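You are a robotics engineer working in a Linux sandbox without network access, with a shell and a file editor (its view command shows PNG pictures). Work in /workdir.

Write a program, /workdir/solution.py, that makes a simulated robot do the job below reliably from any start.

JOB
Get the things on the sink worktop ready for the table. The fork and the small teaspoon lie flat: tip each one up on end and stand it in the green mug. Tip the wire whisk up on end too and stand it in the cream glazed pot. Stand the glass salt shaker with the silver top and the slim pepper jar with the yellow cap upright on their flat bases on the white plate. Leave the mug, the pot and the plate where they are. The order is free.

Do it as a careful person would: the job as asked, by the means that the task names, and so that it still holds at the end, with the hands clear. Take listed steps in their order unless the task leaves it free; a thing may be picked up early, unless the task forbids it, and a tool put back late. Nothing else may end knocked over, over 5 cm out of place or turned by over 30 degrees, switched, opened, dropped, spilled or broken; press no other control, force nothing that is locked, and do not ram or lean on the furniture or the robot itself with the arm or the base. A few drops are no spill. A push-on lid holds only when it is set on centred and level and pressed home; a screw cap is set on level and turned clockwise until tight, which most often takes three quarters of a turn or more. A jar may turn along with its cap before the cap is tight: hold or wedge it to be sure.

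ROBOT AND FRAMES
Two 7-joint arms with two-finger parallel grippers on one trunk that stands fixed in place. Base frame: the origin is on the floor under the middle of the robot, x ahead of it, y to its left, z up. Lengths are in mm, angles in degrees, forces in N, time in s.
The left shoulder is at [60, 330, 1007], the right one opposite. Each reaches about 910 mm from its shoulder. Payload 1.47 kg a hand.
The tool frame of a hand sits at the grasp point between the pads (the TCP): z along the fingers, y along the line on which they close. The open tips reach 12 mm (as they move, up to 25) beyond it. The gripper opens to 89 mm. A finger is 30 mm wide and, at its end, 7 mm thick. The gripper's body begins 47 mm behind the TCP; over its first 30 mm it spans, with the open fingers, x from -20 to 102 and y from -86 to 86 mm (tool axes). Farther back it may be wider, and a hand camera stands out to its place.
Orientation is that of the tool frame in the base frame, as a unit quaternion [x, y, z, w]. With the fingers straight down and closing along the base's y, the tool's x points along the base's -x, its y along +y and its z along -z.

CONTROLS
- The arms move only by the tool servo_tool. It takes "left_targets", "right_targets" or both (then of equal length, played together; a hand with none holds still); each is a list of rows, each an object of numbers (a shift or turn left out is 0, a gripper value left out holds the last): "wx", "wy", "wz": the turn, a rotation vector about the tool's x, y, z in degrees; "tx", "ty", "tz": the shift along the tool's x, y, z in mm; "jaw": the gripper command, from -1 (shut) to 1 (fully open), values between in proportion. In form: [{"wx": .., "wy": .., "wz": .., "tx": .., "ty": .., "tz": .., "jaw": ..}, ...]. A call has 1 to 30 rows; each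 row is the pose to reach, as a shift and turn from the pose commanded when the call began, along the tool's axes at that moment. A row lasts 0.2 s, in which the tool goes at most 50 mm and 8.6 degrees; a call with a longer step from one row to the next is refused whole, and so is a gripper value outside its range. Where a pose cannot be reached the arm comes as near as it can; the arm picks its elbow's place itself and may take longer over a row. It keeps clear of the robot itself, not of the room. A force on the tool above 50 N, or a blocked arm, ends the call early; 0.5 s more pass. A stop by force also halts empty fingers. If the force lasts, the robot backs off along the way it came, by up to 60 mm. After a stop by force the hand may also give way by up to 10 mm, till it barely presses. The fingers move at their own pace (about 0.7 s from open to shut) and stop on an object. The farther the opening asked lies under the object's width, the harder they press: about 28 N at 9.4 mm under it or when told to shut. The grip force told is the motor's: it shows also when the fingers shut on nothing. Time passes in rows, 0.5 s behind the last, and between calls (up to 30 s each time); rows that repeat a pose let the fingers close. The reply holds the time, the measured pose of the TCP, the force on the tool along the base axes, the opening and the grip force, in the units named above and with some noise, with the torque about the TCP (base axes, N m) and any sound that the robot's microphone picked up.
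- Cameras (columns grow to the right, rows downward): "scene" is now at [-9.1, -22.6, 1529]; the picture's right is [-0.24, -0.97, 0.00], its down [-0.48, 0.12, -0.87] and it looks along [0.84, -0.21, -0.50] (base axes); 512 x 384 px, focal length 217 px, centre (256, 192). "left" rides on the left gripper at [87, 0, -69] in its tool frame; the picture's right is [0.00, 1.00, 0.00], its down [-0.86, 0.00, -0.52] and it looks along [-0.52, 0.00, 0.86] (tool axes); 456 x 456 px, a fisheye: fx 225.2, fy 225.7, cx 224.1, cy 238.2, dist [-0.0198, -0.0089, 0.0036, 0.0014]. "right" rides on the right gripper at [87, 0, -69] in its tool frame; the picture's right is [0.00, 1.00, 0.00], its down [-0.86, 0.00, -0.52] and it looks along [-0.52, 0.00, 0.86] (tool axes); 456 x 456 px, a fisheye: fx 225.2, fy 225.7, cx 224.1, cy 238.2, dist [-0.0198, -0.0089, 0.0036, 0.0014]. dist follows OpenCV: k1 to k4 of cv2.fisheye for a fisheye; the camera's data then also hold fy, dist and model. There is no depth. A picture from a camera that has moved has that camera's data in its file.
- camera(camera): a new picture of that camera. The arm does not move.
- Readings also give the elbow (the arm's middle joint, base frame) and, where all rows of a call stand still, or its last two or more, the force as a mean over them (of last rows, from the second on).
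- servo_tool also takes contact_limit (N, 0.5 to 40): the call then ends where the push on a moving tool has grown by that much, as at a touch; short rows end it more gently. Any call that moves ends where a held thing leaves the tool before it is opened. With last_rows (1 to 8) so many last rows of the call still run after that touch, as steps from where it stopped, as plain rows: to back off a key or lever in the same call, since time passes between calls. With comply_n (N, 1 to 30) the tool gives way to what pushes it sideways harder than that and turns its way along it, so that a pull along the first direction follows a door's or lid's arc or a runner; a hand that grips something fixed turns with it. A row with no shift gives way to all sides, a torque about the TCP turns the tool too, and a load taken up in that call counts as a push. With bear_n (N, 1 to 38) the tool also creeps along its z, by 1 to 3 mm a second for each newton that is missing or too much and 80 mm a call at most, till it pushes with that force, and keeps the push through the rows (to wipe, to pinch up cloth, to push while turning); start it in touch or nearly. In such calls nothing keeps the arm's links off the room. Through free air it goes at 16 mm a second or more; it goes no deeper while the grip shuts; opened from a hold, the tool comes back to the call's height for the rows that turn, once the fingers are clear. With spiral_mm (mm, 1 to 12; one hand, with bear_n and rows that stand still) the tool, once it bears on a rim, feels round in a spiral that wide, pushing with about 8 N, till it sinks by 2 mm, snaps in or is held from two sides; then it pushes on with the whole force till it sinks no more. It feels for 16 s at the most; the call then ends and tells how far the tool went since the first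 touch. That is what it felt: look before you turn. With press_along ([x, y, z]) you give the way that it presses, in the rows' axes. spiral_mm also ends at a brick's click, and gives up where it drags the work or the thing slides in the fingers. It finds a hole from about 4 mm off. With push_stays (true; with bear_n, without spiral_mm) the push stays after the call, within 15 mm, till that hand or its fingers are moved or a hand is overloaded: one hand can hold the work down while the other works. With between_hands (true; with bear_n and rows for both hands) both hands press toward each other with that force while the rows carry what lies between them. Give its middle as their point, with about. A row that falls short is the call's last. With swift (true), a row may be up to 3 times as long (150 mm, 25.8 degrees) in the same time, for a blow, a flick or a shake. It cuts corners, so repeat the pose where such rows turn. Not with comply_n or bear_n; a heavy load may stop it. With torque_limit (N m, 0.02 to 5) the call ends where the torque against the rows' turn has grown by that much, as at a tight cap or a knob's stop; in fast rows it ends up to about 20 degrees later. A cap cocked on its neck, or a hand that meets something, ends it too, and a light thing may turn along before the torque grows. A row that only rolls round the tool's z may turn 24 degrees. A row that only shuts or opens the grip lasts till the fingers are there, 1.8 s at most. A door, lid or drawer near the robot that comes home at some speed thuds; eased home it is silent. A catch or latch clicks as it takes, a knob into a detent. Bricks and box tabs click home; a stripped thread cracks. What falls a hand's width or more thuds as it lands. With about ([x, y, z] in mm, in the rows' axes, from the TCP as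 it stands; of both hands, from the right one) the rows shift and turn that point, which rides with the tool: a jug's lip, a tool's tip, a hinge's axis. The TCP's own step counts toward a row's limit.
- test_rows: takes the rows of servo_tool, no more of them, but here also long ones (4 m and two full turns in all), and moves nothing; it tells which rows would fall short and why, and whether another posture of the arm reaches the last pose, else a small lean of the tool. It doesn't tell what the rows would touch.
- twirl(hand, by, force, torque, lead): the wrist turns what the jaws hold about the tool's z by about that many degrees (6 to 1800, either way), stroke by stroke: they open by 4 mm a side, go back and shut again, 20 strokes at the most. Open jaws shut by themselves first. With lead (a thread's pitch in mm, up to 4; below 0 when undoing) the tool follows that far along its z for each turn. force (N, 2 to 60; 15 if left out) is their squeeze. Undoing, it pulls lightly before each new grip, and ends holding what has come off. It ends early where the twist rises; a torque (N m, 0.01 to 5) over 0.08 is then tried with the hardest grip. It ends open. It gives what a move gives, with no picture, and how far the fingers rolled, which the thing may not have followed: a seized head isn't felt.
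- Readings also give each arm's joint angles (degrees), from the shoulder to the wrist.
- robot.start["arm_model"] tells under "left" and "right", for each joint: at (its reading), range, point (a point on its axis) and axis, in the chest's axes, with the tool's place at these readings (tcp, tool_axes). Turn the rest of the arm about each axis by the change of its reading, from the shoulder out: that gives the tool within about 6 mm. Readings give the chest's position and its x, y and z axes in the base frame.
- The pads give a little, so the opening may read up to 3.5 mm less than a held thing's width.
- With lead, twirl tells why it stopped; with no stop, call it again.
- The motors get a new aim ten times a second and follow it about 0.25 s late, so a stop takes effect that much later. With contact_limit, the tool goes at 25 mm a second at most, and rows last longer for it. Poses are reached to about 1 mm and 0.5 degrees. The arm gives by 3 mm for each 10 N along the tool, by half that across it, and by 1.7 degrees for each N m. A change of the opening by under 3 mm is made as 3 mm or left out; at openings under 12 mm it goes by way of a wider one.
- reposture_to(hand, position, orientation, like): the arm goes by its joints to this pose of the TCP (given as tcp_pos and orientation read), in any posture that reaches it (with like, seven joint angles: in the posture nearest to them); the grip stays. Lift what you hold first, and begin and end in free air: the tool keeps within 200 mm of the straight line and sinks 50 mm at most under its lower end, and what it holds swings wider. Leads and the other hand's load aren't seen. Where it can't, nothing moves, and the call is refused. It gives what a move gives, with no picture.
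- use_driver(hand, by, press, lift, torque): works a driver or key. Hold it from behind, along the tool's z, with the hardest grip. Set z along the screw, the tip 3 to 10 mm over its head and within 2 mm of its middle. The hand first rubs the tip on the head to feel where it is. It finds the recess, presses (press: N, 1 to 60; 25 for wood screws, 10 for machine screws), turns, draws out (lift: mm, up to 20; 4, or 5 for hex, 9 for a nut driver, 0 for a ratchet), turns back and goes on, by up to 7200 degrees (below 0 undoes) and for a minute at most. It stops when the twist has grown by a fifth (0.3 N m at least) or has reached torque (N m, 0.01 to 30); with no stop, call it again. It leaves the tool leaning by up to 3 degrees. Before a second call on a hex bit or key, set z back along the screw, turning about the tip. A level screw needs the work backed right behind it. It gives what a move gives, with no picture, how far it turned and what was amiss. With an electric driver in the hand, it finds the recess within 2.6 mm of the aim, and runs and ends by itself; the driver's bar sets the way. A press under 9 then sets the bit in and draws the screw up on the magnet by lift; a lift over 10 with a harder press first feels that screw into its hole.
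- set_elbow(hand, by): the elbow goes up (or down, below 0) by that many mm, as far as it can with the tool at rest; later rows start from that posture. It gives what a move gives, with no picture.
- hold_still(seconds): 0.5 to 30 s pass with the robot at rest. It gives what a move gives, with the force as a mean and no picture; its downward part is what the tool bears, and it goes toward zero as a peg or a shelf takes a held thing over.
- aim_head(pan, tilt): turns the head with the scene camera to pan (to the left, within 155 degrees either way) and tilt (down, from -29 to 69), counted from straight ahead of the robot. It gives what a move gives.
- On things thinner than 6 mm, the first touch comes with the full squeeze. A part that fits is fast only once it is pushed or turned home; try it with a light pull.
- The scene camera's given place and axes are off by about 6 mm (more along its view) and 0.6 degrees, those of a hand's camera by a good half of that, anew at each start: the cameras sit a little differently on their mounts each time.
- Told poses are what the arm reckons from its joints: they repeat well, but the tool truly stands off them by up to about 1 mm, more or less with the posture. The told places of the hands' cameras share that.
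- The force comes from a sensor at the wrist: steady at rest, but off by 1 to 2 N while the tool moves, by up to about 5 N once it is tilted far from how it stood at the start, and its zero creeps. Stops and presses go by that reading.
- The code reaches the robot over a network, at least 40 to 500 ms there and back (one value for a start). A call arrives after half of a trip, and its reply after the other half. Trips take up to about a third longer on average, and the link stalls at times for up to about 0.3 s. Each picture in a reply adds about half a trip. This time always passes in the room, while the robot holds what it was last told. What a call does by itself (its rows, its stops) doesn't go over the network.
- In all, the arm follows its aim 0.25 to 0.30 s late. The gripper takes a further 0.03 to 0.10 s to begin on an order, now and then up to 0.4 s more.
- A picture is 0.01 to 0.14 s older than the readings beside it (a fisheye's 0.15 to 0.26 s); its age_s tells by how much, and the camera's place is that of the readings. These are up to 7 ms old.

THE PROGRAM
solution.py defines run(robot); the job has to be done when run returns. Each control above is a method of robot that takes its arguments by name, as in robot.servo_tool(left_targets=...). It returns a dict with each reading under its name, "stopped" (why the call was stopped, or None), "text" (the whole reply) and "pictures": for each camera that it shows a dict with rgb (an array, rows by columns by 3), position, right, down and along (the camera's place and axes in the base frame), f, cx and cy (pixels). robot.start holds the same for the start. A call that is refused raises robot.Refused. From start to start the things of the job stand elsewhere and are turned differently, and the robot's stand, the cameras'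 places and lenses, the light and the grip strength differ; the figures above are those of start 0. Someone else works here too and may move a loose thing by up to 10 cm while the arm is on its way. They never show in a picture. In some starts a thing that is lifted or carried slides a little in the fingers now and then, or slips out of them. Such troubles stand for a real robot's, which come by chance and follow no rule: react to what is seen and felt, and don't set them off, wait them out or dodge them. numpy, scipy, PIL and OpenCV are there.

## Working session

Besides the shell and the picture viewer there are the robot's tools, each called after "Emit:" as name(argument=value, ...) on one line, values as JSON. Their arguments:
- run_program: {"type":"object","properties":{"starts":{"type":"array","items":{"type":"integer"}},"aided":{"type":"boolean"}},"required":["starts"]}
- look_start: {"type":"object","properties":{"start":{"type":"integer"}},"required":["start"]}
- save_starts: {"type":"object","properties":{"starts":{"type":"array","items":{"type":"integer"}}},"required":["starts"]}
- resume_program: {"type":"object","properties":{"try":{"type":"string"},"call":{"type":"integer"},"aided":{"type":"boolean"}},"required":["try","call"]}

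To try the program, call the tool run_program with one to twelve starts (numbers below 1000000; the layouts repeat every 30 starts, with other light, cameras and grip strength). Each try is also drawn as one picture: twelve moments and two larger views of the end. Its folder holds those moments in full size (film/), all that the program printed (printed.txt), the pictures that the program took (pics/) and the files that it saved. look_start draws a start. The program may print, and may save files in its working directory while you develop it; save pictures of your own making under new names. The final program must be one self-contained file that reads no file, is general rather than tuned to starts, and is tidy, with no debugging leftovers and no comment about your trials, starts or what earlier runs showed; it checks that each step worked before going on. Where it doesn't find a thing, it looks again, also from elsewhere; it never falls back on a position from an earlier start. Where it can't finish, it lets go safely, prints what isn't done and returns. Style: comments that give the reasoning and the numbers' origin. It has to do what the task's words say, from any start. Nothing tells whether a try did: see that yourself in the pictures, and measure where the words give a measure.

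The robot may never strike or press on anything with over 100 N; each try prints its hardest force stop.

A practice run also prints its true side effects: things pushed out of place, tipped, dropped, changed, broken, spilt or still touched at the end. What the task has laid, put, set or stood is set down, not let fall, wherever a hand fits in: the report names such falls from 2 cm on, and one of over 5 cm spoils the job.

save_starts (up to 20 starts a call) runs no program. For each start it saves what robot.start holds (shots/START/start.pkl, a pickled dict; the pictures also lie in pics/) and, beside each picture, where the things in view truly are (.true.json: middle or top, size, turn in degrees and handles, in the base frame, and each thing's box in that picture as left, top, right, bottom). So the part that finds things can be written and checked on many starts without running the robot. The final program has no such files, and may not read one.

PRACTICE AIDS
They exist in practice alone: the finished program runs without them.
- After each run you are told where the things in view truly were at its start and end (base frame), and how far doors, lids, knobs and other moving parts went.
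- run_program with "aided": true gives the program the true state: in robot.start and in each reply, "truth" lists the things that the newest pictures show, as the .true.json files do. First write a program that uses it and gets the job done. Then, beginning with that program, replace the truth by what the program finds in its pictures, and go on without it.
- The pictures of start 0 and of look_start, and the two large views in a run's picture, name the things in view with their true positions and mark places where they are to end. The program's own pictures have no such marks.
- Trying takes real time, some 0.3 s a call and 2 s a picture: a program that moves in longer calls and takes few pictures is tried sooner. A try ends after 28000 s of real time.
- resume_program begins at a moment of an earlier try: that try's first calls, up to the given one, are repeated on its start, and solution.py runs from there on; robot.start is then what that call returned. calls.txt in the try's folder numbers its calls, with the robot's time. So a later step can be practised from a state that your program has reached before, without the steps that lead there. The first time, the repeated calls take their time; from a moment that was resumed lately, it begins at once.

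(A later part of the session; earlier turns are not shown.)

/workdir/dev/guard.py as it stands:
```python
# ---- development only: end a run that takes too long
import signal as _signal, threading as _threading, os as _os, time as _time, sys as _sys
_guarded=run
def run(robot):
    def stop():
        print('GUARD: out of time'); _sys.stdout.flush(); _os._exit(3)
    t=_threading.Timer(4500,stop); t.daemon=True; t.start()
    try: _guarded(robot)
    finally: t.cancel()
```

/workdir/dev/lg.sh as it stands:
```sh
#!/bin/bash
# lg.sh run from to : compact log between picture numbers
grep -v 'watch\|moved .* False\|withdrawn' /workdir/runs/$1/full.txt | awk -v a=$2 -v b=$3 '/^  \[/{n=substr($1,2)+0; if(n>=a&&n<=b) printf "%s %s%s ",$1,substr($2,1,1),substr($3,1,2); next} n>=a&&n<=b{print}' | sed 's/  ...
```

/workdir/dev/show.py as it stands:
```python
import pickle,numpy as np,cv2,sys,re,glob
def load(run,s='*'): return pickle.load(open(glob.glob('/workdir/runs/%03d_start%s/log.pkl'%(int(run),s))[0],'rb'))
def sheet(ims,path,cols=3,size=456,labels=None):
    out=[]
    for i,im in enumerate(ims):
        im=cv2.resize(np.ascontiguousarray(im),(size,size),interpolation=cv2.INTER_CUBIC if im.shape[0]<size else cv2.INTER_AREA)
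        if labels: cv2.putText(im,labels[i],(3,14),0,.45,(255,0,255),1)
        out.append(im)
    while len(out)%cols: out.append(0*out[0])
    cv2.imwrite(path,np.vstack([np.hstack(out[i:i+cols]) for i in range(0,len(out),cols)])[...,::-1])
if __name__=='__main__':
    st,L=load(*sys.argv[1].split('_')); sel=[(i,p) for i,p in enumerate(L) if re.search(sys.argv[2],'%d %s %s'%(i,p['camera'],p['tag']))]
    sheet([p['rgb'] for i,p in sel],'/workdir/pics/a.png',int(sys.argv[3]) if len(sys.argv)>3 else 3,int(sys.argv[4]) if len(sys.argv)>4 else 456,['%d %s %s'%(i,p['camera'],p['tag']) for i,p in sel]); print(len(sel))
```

```bash
cd /workdir; dev/lg.sh 025_start328 41 56; echo ...; sed -n '286,306p' runs/025_start328/full.txt | cut -c1-130; tail -32 runs/025_start328/full.txt | cut -c1-110 | grep -v '^  \[\|watch\|moved'
```

```text
[41] rbe *whisk 3->4 stay 0.21/0.7 seek 0.22/0.7 err [-2 1 -0]
MISCHIEF whisk row 16 of 26 w 0.0
 ~ [42] dropped w 0.0 in-hand off, [-153.9, -85.3, 219.1], tilt, 72, [887.0, 975.0]
the whisk slipped out
[43] rcl *whisk 0->0 seek 0.12/0.3 err [-146 25 16] BAD
[44] rcl *whisk 0->0 seek 0.10/0.7 err [-146 25 16] BAD
[45] rsw *whisk 0->0 seek 0.08/0.2 err [-146 25 16] BAD
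[46] rsw *whisk 0->1 seek 0.20/0.8 err [12 9 5] BAD
[47] lcl *whisk 1->0 stay 0.04/0.5 seek 0.05/0.5 err [12 9 5] BAD
[48] lcl *whisk 0->0 seek 0.07/0.6 err [12 9 5] BAD
[49] lsw *whisk 0->0 seek 0.04/0.2 err [12 9 5] BAD
[50] rsw *whisk 0->0 seek 0.12/0.3 err [12 9 5] BAD
[51] rsw *whisk 0->0 seek 0.07/0.2 err [12 9 5] BAD
[52] lsw *whisk 0->0 seek 0.09/0.3 err [12 9 5] BAD
[53] rsw *whisk 0->0 seek 0.04/0.1 err [12 9 5] BAD
[54] rsw *whisk 0->0 seek 0.03/0.1 err [12 9 5] BAD
[55] rsw *whisk 0->0 seek 0.10/0.2 err [12 9 5] BAD
[56] rcl *pot 1->2 stay 0.35/1.0 seek 0.35/1.0 err [-1 -2]
...
      inside fork 0.28 ('err', array([-11.,   5.,  -6.]), 'true rel', array([ 11., -34.,  79.]), 'tilt', 54)
      inside teaspoon 0.10 ('err', array([ 12.,   5., -14.]), 'true rel', array([ -2., -14.,  56.]), 'tilt', 49)
  [123] right check teaspoon t=1172
  [124] right check teaspoon t=1176
     *mug         3->4 stay 0.27/1.0 seek 0.27/1.0 err [-3.  0.] handle [6] 6.2
      inside fork 0.26 ('err', array([-8.,  2., -2.]), 'true rel', array([ 10., -34.,  79.]), 'tilt', 54)
      inside teaspoon 0.08 ('err', array([ 18., -15.,  15.]), 'true rel', array([ -3., -14.,  56.]), 'tilt', 49)
  [125] left check teaspoon t=1192
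  [126] left check teaspoon t=1200
     *mug         4->5 stay 0.32/1.0 seek 0.32/1.0 err [-3.  2.] handle [6] 6.2
      inside fork 0.19 ('err', array([-5.,  6., -6.]), 'true rel', array([ 10., -35.,  79.]), 'tilt', 54)
      inside teaspoon 0.05 ('err', array([ -2., -21.,  19.]), 'true rel', array([ -3., -15.,  56.]), 'tilt', 49)
  [127] left close teaspoon t=1205
     *teaspoon    0->1 seek 0.14/0.8 FLIPPED err [ -9. -88. 110.] BAD
  [128] left close teaspoon t=1211
     *teaspoon    1->2 stay 0.11/0.7 seek 0.16/0.4 FLIPPED err [-14. -88. 113.] BAD
  [129] left close mug t=1218
     *mug         1->2 stay 0.25/0.9 seek 0.25/0.9 err [-4.  3.] handle [6] 6.2
there is no way to move the teaspoon
  [130] left close plate t=1223
     *plate       1->2 stay 0.49/1.0 seek 0.50/1.0 err [-0. -1.]
  lowered True [ 0.5 -0.4  0.2] w 41.7
  withdrawn gap 87
     *pepper jar  0->1 seek 0.35/1.0 err [-1.  2.]
     *pepper jar  1->2 stay 0.35/0.9 seek 0.35/0.9 err [0. 0.]
     *salt shaker 1->2 stay 0.27/0.8 seek 0.27/0.7 err [ 1. -1.]
     *mug         1->2 stay 0.33/1.0 seek 0.33/1.0 err [-6.  1.] handle [6] 6.2
there is no way to move the teaspoon
     *mug         1->2 stay 0.36/1.0 seek 0.36/1.0 err [-3.  2.] handle [6] 6.2
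there is no way to move the teaspoon
     *pot         1->2 stay 0.33/1.0 seek 0.33/1.0 err [-1. -1.]
     *whisk       0->0 seek 0.10/0.7 err [12.  9.  5.] BAD
     *whisk       0->0 seek 0.05/0.5 err [12.  9.  5.] BAD
     *whisk       0->1 seek 0.16/0.8 err [11. 11.  4.] BAD
     *whisk       1->2 stay 0.17/0.8 seek 0.18/0.8 err [ 9. 11.  4.] BAD
there is no way to move the whisk
Not done: the teaspoon does not stand in the mug.
Not done: the whisk does not stand in the pot.
END clock 1383.7 real 2755 cpu 265
```

```bash
cd /workdir/dev; python3 - <<'E'
import pickle
from show import sheet
ims=[];lab=[]
for r,idx in (('327',(34,35,55,56)),('328',(43,44,45,46))):
    st,L=pickle.load(open('/workdir/runs/025_start%s/log.pkl'%r,'rb'))
    for i in idx: ims.append(L[i]['rgb']); lab.append('%s %d %s'%(r,i,L[i]['tag']))
    if r=='328':
        ch=[i for i,p in enumerate(L) if p['tag'].startswith('check') and i>100]; print(ch)
        for i in ch[2:6]: ims.append(L[i]['rgb']); lab.append('%s %d %s'%(r,i,L[i]['tag']))
sheet(ims,'/workdir/pics/a.png',4,456,lab)
E
```

```text
[111, 112, 121, 122, 123, 124, 125, 126]
```

View /workdir/pics/a.png

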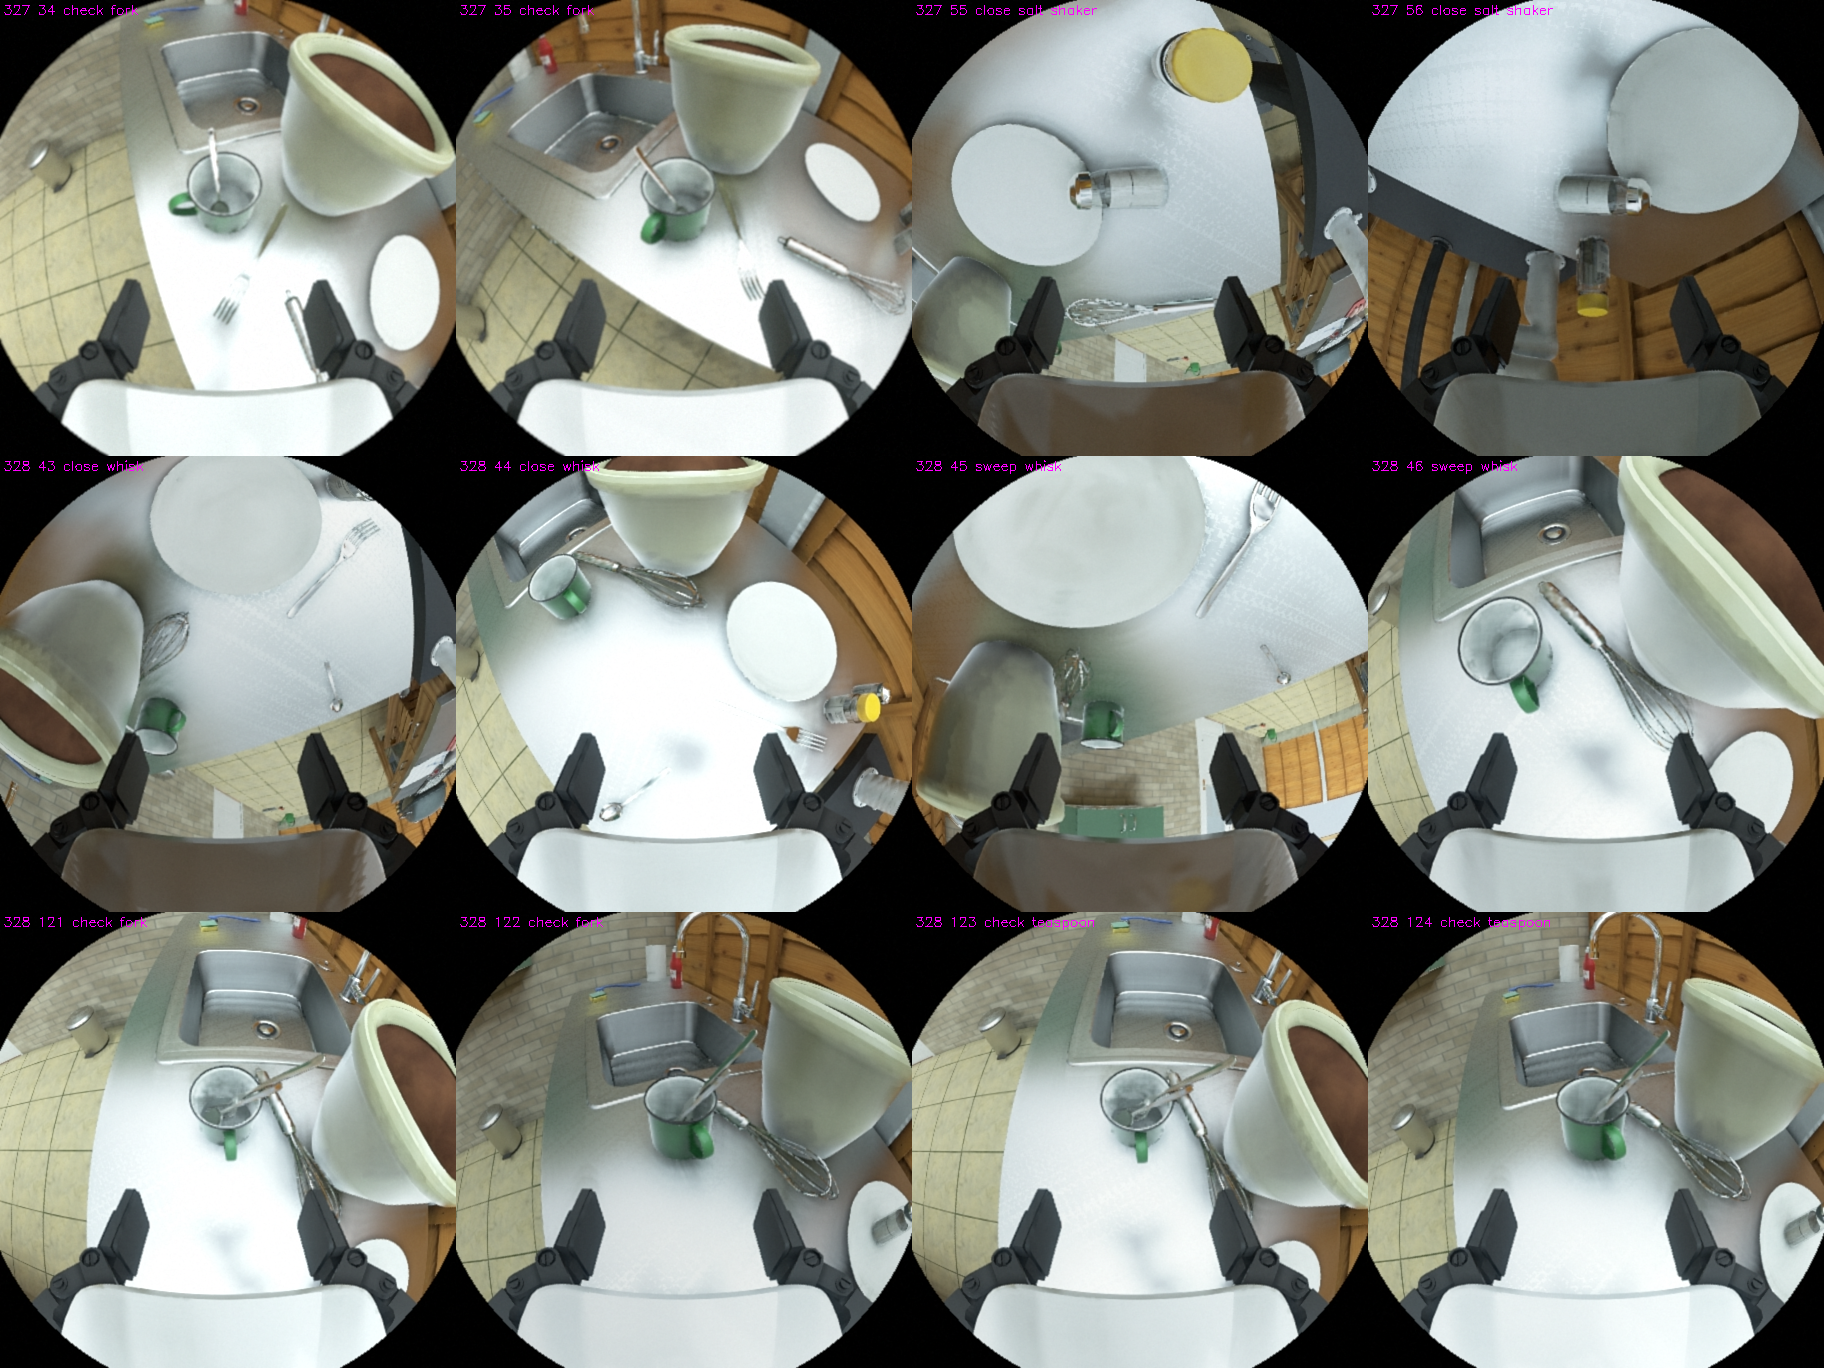

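```bash
cd /workdir/dev; ls; ls src; wc -l src/*; ls ../runs | tail -20
```

```text
avg.py
bad0.pkl
bad1.pkl
base0.py
build.py
c_fing.py
c_fing2.py
c_fing3.py
c_fit.py
c_obs.py
cam.py
carve.py
common.py
ed.py
exp_pinch.py
exp_rep.py
exp_shapes.py
eyes_truth.py
guard.py
hull.pkl
hullview.py
kin.py
learn.py
lg.sh
lib.py
logger.py
mischief.py
mounts.pkl
mugs.pkl
mv.pkl
o0
o1
obs.pkl
per.py
r_sep.py
rect.py
rep.pkl
sep0.pkl
sep1.pkl
sh2.py
show.py
shp.py
sph.py
t_bad.py
t_conf.py
t_crop.py
t_dbg.py
t_drop.py
t_edge.py
t_far.py
t_grip.py
t_handle.py
t_handle2.py
t_in.py
t_in2.py
t_mask.py
t_mouth.py
t_moved.py
t_over.py
t_over2.py
t_park.py
t_plan.py
t_pot.py
t_rep.py
t_sep.py
t_top.py
t_ves.py
t_watch.py
t_wq.py
t_x.py
track.py
truthscene.py
v_bad.py
v_sep.py
wall.py
022_start307
022_start308
023_start311
023_start312
023_start313
023_start314
023_start315
023_start316
023_start317
023_start318
023_start319
023_start320
023_start321
023_start322
024_start323
024_start324
025_start325
025_start326
025_start327
025_start328ls: cannot access 'src': No such file or directory
wc: 'src/*': No such file or directory
```

```bash
cd /workdir/dev; cat src/80_job*
```

```text
cat: 'src/80_job*': No such file or directory
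```

```bash
cd /workdir; ls; cat dev/build.py; wc -l src/*; cat src/80_job*
```

```text
dev
old
pics
runs
shots
solution.py
src
start0
import sys,lib
src=lib.source(sys.argv[1])
for f in sys.argv[2:]+(['guard.py'] if sys.argv[2:] else []): src+=open('/workdir/dev/'+f).read()
open('/workdir/solution.py','w').write(src)
compile(src,'solution.py','exec')
import os,runpy,dis,builtins,types
os.chdir('/tmp'); out=sys.stdout; g=runpy.run_path('/workdir/solution.py'); sys.stdout=out
def names(c):
    for i in dis.get_instructions(c):
        if i.opname=='LOAD_GLOBAL': yield i.argval
    for k in c.co_consts:
        if isinstance(k,types.CodeType): yield from names(k)
print('undefined:',{n for n in names(compile(src,'s','exec')) if n not in g and not hasattr(builtins,n)})
   100 src/00_head.py
   126 src/10_arm.py
   130 src/20_things.py
   157 src/30_room.py
   119 src/40_rig.py
   446 src/50_plan.py
    32 src/55_views.py
    95 src/60_see.py
   142 src/65_match.py
   261 src/70_find.py
   367 src/80_job.py
  1975 total


# --------------------------------------------------------------------------- moving about and looking

class Scout:
    """Moves the empty hands, one at a time, and keeps the scene up to date."""

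    def __init__(self, rig):
        self.rig = rig
        self.scene = Scene(self.worktop(), rig.arms)
        self.busy = None      # the hand that is away from its parking place
        self.eyes = {thing: [] for thing in BY_SIZE}     # from where each thing has been looked at
        self.unfound = set()

    def worktop(self):
        views = [self.rig.view(camera, picture) for camera, picture in self.rig.now["pictures"].items()]
        for pan in (0, -35, 35, None):
            frame, contrast = find_worktop(views)
            if contrast > 0.2:      # half of what its edges show in plain view
                return frame
            if pan is not None:
                self.rig.robot.aim_head(pan=pan, tilt=40)
                views = [*views[-2:], self.rig.view("scene")]
        raise Setback("the worktop is not to be seen")

    def go(self, hand, goal, width=OPEN):
        """Takes one arm to a posture, with the other one parked."""
        if self.busy not in (None, hand):
            self.park(self.busy)
        self.busy = hand
        self.move(hand, goal, width)

    def move(self, hand, goal, width):
        rig = self.rig
        if rig.width(hand) > width + 5:
            rig.jaws(hand, width)
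        body = self.scene.body(hand, rig.width(hand), other=rig.joints(other_hand(hand)))
        way = find_route(body, rig.joints(hand), goal)
        if way is None:
            raise Setback(f"no clear way for the {hand} arm")
        rig.travel(hand, body, way)
        if rig.width(hand) < width - 5:
            rig.jaws(hand, width)

    def park(self, hand):
        self.move(hand, self.scene.parked[hand], OPEN)
        self.busy = None

    def withdraw(self, hand, released=None):
        """Lifts the hand out from among the things as far as the arm can; from a `released` one it also draws back."""
        rig, tool = self.rig, self.rig.tool(hand)
        body = self.scene.body(hand, rig.width(hand), without=[released])
        for length in (1.5 * HOVER, HOVER, HOVER / 2, HOVER / 4):
            for way in (unit(EZ - tool[:3, 2]), EZ) if released else (EZ,):
                line = shifted(tool, np.linspace(0, length, 6)[:, None] * way)
                gap = body.hand_clearance(line, touching=True)
                free = way is EZ or gap.min() > min(gap[0] - 1, CLEAR)
                if free and body.can_follow(rig.joints(hand), line[-1]) is not None:
                    rig.line(hand, line[-1])
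                    return

    def look(self, point, distance, shunned=(), target=()):
        """A view of a point from whichever hand sees it best, or None; a slant keeps the steel's glare out of it."""
        choices = []
        for hand in HANDS:
            found = viewpoints(self.scene, hand, self.rig.joints(hand), point, distance, np.radians(33), shunned, target)
            choices += [(cost + 0.7 * (hand != self.busy), hand, q) for cost, q in found]
        for _, hand, q in sorted(choices, key=lambda choice: choice[0]):
            try:
                self.go(hand, q)
                return self.rig.view(hand)
            except Setback as setback:
                print(setback)
        return None

    def survey(self):
        """Four views that cover the free part of the worktop, the left ones first."""
        scene = self.scene
        spots = scene.spot([150, 150, 460, 460], [160, 460, 460, 160])
        spots = spots[np.argsort(-spots[:, 1].round(-2), kind="stable")]
        views = [view for spot in spots if (view := self.look(spot, 360))]
        if not views:
            raise Setback("no view of the worktop is to be had")
        scene.worktop = find_worktop(views, scene.worktop)[0]
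        for thing in BY_SIZE:
            update(scene, thing, views)

    def look_for(self, thing, point, distance, memory):
        """Looks at a point from another side than the last `memory` views that were taken for this thing."""
        if view := self.look(point, distance, self.eyes[thing][-memory:], [thing]):
            self.eyes[thing].append(view.eye)
            observe(self.scene, view, thing)

    def confirm(self, thing):
        """Looks at a thing's believed place, from a new side each time, until two views agree."""
        scene, outline, misses = self.scene, OUTLINES[thing], 0
        for _ in range(5):
            if scene.frame_of(thing) is None or scene.sightings[thing] >= 2 or misses == 2:
                break
            self.look_for(thing, carried(scene.frame_of(thing), outline.middle[None])[0], 170 + outline.radius, 4)
            misses += scene.sightings[thing] == 0
        return scene.sightings[thing] >= 2

    def locate(self, thing):
        """Makes sure of a thing's place, if need be by going over the whole worktop from close by."""
        scene = self.scene
        spots = scene.spot(*grid([110, 310, 510], [110, 310, 510]))
        # A thing is sought round its last place; one not yet seen, among the other loose things.
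        frames = [*scene.items.values(), scene.worktop] if scene.frame_of(thing) is None else [scene.frame_of(thing)]
        near = np.median(frames, 0)[:3, 3]
        found = self.confirm(thing)
        for spot in spots[np.argsort(np.linalg.norm(spots - near, axis=1))]:
            if found:
                break
            self.look_for(thing, spot, 270, 10)
            found = scene.sightings[thing] > 0 and self.confirm(thing)
        self.unfound = self.unfound - {thing} if found else self.unfound | {thing}
        return found

    def look_inside(self, item):
        """Looks into a utensil's vessel from two sides, and from two more if that does not show it there."""
        scene, vessel, eyes = self.scene, item.vessel, []
        inside = [other for other in BY_SIZE if other in scene.placed and other.vessel is vessel]
        for _ in range(2):
            views = []
            for _ in range(2):
                if view := self.look(np.r_[scene.vessels[vessel], vessel.rim], 260, eyes[-2:], [vessel, *inside]):
                    views.append(view)
                    eyes.append(view.eye)
            if len(views) < 2:
                continue
            update(scene, vessel, views)
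            if vessel is MUG:
                known = {}
                for other in inside:
                    frame, evidence = seek_inside(scene, other, views, known)
                    if evidence > 0.11:      # chance reaches 0.1
                        known[other] = frame
                        scene.note(other, frame, 2)
            elif all(pot_is_filled(scene.vessels[POT], view) for view in views):
                scene.sightings[item] = 2
            if scene.sightings[item] >= 2:
                return True
        return False


# --------------------------------------------------------------------------- the job

EMPTY = 1.2     # shut jaws read 0; a teaspoon that has rolled onto its edge still reads 2 mm
TRIES = 8       # for each thing


class Job:
    def __init__(self, rig):
        self.rig, self.scout = rig, Scout(rig)
        self.scene = self.scout.scene
        self.tries = dict.fromkeys(ITEMS, 0)

    def look_again(self, item, hand, margin):
        """Takes a picture on the way to a thing; if that or one beside it is not where it was, the try ends."""
        scene, before = self.scene, dict(self.scene.sightings)
        observe(scene, self.rig.view(hand), item, margin)
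        for thing in BY_SIZE:
            if scene.sightings[thing] < 2 <= before[thing]:
                raise Setback(f"the {thing.name} is not where it was")

    def aim(self, item, plan):
        """Hovers over the thing and looks again; returns its frame and the way that carries it to over its place."""
        rig, scene, hand, visit = self.rig, self.scene, plan.hand, plan.take
        self.scout.go(hand, visit.q, plan.grips.opening)
        for width in (OPEN, 70.0):     # wide open, the fingers hide less
            if width > rig.width(hand) + 5 and scene.body(hand, width).hand_clearance(visit.above) > 5:
                rig.jaws(hand, width)
        self.look_again(item, hand, 0.03)
        frame = scene.items[item]
        if is_upright(item, frame):
            frame = shifted(visit.frame, foot_of(item, frame) - foot_of(item, visit.frame))
        tool = frame @ plan.grip
        if visit.body.hand_clearance(tool, touching=True) < 0:
            raise Setback(f"there is no room for this grip on the {item.name}")
        q = visit.body.can_follow(rig.joints(hand), shifted(tool, HOVER * EZ), tool)
        carry = None if q is None else plan_carry(scene, item, plan.grip, frame, q, plan.put)
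        if carry is None:
            raise Setback(f"the arm cannot carry the {item.name} from this posture")
        return frame, carry[1]

    def take(self, item, plan, tool):
        """Comes down round the thing and shuts the hand on it."""
        rig, hand, grips = self.rig, plan.hand, plan.grips
        rig.jaws(hand, grips.opening)
        rig.line(hand, shifted(tool, HOVER * EZ))
        # A shaker topples under less force than can be felt, so the eye checks on it all the way down.
        for height in (50, 25, 0) if item.stands else (0 if item.round else 7,):
            if rig.line(hand, shifted(tool, height * EZ), touch=6):
                raise Setback(f"the fingers met something over the {item.name}")
            if height == 7:     # a flat handle is pinched with the tips just off the worktop, which is found by touch
                rig.line(hand, shifted(tool, -4 * EZ), step=2, touch=4)
                rig.line(hand, shifted(rig.tool(hand), -0.7 * EZ))
            self.look_again(item, hand, 0.06)
        rig.jaws(hand, 0)
        if not max(EMPTY, 0.8 * grips.thick * item.round) < rig.width(hand) < grips.thick + 5:
            rig.jaws(hand, grips.opening)
            raise Setback(f"the fingers did not get the {item.name}")

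    def carry(self, item, plan, way):
        """Takes the held thing along the way. Returns the poses passed, and by how much they were raised."""
        rig, hand = self.rig, plan.hand
        rows = as_rows([rig.tool(hand), *way], CARRY_STEP)
        feet = foot_of(item, rows @ np.linalg.inv(plan.grip))
        # A shaker that has slid down in the fingers would drag the plate along. Its neck is thinner, which
        # shows in the opening; so near the plate the opening is read after every row.
        near = np.linalg.norm(feet[:, :2] - self.scene.vessels.get(PLATE, np.inf), axis=1) < PLATE.outer + 50
        held, raised, done = rig.width(hand), 0.0, 0
        for end in [*np.flatnonzero(near[:-1] & item.stands) + 1, len(rows)]:
            if rig.glide(hand, shifted(rows[done:end], raised * EZ), step=CARRY_STEP + 1):
                apart = np.linalg.norm(rows[done:end, :3, 3] - rig.tool(hand)[:3, 3], axis=1)
                return shifted(rows[:done + np.argmin(apart)], raised * EZ), None
            done = end
            if item.stands and not raised and abs(rig.width(hand) - held) > 1.2:
                raised = min(feet[:end, 2].max() - TOP, 35)     # 35 mm down, the fingers are at the cap's end
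                rig.line(hand, shifted(rig.tool(hand), raised * EZ))
        return shifted(rows, raised * EZ), raised

    def is_there(self, vessel):
        """Whether a vessel still stands in its place. The held thing may hide it, but the idle hand sees it too."""
        if vessel is not None and has_moved(self.scene, vessel, [self.rig.view(hand) for hand in HANDS]):
            print(f"the {vessel.name} has been moved")
            return False
        return True

    def lower(self, item, plan, raised):
        """Lowers the held thing into its place; False if it meets something on the way."""
        rig, hand, goal = self.rig, plan.hand, plan.put.tool
        by_touch = item.stands or plan.vessel is None
        stopped = rig.line(hand, shifted(goal, 10 * by_touch * EZ), touch=4)
        if by_touch and not stopped:
            rig.line(hand, shifted(goal, -10 * EZ), step=2, touch=3)
        # A fork may come to rest on the spoon's neck, up to 35 mm over the floor, and slides in from there.
        return rig.tool(hand)[2, 3] - goal[2, 3] < (raised + 22 if by_touch else 40)

    def let_go(self, hand):
        """Lowers the held thing where it is until it rests, and opens."""
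        tool = self.rig.tool(hand)
        self.rig.line(hand, shifted(tool, (TOP - tool[2, 3]) * EZ), touch=4)
        self.rig.jaws(hand, self.rig.width(hand) + 2 * NARROW)

    def bring_back(self, item, plan, tools):
        """Takes the held thing along these poses, higher where something now stands in the way, and sets it down."""
        frames = tools @ np.linalg.inv(plan.grip)
        frames = lifted(self.scene.terrain(item), item, plan.grip, frames, frames[:, 2, 3])
        self.rig.glide(plan.hand, frames @ plan.grip, step=CARRY_STEP)
        if self.rig.width(plan.hand) > EMPTY:
            self.let_go(plan.hand)

    def transfer(self, item, plan):
        """Carries out a plan. Whatever happens, the thing's new place is noted as one that has yet to be checked."""
        rig, scene, hand, visit = self.rig, self.scene, plan.hand, plan.put
        frame, way = self.aim(item, plan)
        scene.handled.add(item)
        try:
            self.take(item, plan, frame @ plan.grip)
        except Setback:
            scene.sightings[item] = min(scene.sightings[item], 1)
            self.scout.withdraw(hand)
            raise
        passed, raised = self.carry(item, plan, way)
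        arrived = (raised is not None and self.is_there(plan.vessel) and self.lower(item, plan, raised)
                   and self.is_there(plan.vessel))
        if rig.width(hand) <= EMPTY:
            print(f"the {item.name} slipped out")
        elif not arrived:
            print(f"the {item.name} is taken back")
            self.bring_back(item, plan, np.array([*passed[::-1], shifted(frame @ plan.grip, (raised or 0) * EZ)]))
        held = rig.tool(hand) @ np.linalg.inv(plan.grip)
        xy = carried(held, item.balls[:, :3]).mean(0)[:2]
        if arrived and rig.width(hand) > EMPTY:
            rig.jaws(hand, plan.grips.release)
            rig.line(hand, shifted(rig.tool(hand), visit.away[:3, 3] - visit.tool[:3, 3]), step=10)
        self.scout.withdraw(hand, item if arrived else None)
        if plan.vessel in (MUG, POT) and np.linalg.norm(xy - scene.vessels[plan.vessel]) < plan.vessel.outer + 70:
            scene.placed.add(item)
            scene.items[item] = visit.frame
        else:
            scene.note(item, standing(item, xy) if item.stands else lying(xy, np.arctan2(held[1, 0], held[0, 0])), 0)
        for other in scene.placed:     # what was there before may have been knocked
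            if other.vessel is plan.vessel:
                scene.sightings[other] = 1

    def check(self, item):
        """Makes sure that a utensil is in its vessel, or else finds where it lies."""
        scene, frame = self.scene, self.scene.items[item]
        if self.scout.look_inside(item):
            return
        scene.placed.discard(item)
        scene.note(item, lying(frame[:2, 3], 0.0), 0)
        if not self.scout.locate(item):
            print(f"the {item.name} is not to be made out in the {item.vessel.name}, but lies nowhere else on the worktop")
            scene.placed.add(item)
            scene.note(item, frame, 2)

    def take_stock(self):
        """Makes sure of every place that is in doubt, and of which shakers stand on the plate's flat middle."""
        scene = self.scene
        for thing in BY_SIZE * 2:     # the views for one thing may cast doubt on another
            if scene.sightings[thing] < 2 and thing in scene.placed and not thing.stands:
                self.check(thing)
            elif scene.sightings[thing] < 2 and thing not in self.scout.unfound:
                self.scout.locate(thing)
        for item in (SALT, PEPPER):
            scene.placed.discard(item)
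            if scene.sightings[item] >= 2 and is_upright(item, scene.items[item]):
                # 42 mm out, the base's edge is 5 mm up the plate's slope, which tilts it by 2 degrees.
                if np.linalg.norm(foot_of(item, scene.items[item])[:2] - scene.vessels.get(PLATE, np.inf)) < 42:
                    scene.placed.add(item)

    def handle(self, item):
        scene = self.scene
        scene.sightings[item.vessel] = min(scene.sightings[item.vessel], 1)     # it is looked at anew before each use
        for thing in (item.vessel, item):
            if not self.scout.locate(thing):
                self.tries[item] += TRIES // 2
                raise Setback(f"the {thing.name} is not to be seen")
        # After a failed try, chance has a say in the choice of the grip, so that the same try is not repeated.
        scene.whim = 0.5 * (self.tries[item] - 1)
        plan = plan_move(scene, item)
        if plan is None:
            self.tries[item] += 1
            raise Setback(f"there is no way to move the {item.name}")
        self.transfer(item, plan)

    def do(self):
        for hand in HANDS[::-1]:
            self.scout.park(hand)
        self.scout.survey()
        self.take_stock()
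        while left := [item for item in ITEMS if item not in self.scene.placed and self.tries[item] < TRIES]:
            item = min(left, key=lambda item: self.tries[item] // 2)     # after two tries the others come first
            self.tries[item] += 1
            try:
                self.handle(item)
            except Setback as setback:
                print(setback)
            self.take_stock()

    def finish(self):
        """Leaves both hands empty and clear."""
        hand = self.scout.busy
        if hand is not None:
            if self.rig.now[hand + "_finger_force"] > 5:
                self.let_go(hand)
                self.scout.withdraw(hand)
            self.scout.park(hand)


def run(robot):
    job = None
    try:
        job = Job(Rig(robot))
        try:
            job.do()
        finally:
            job.finish()
    except (Setback, robot.Refused) as trouble:
        print(trouble)
    for item in ITEMS:
        if job is None or item not in job.scene.placed:
            print(f"Not done: the {item.name} does not stand {'on' if item.stands else 'in'} the {item.vessel.name}.")
```

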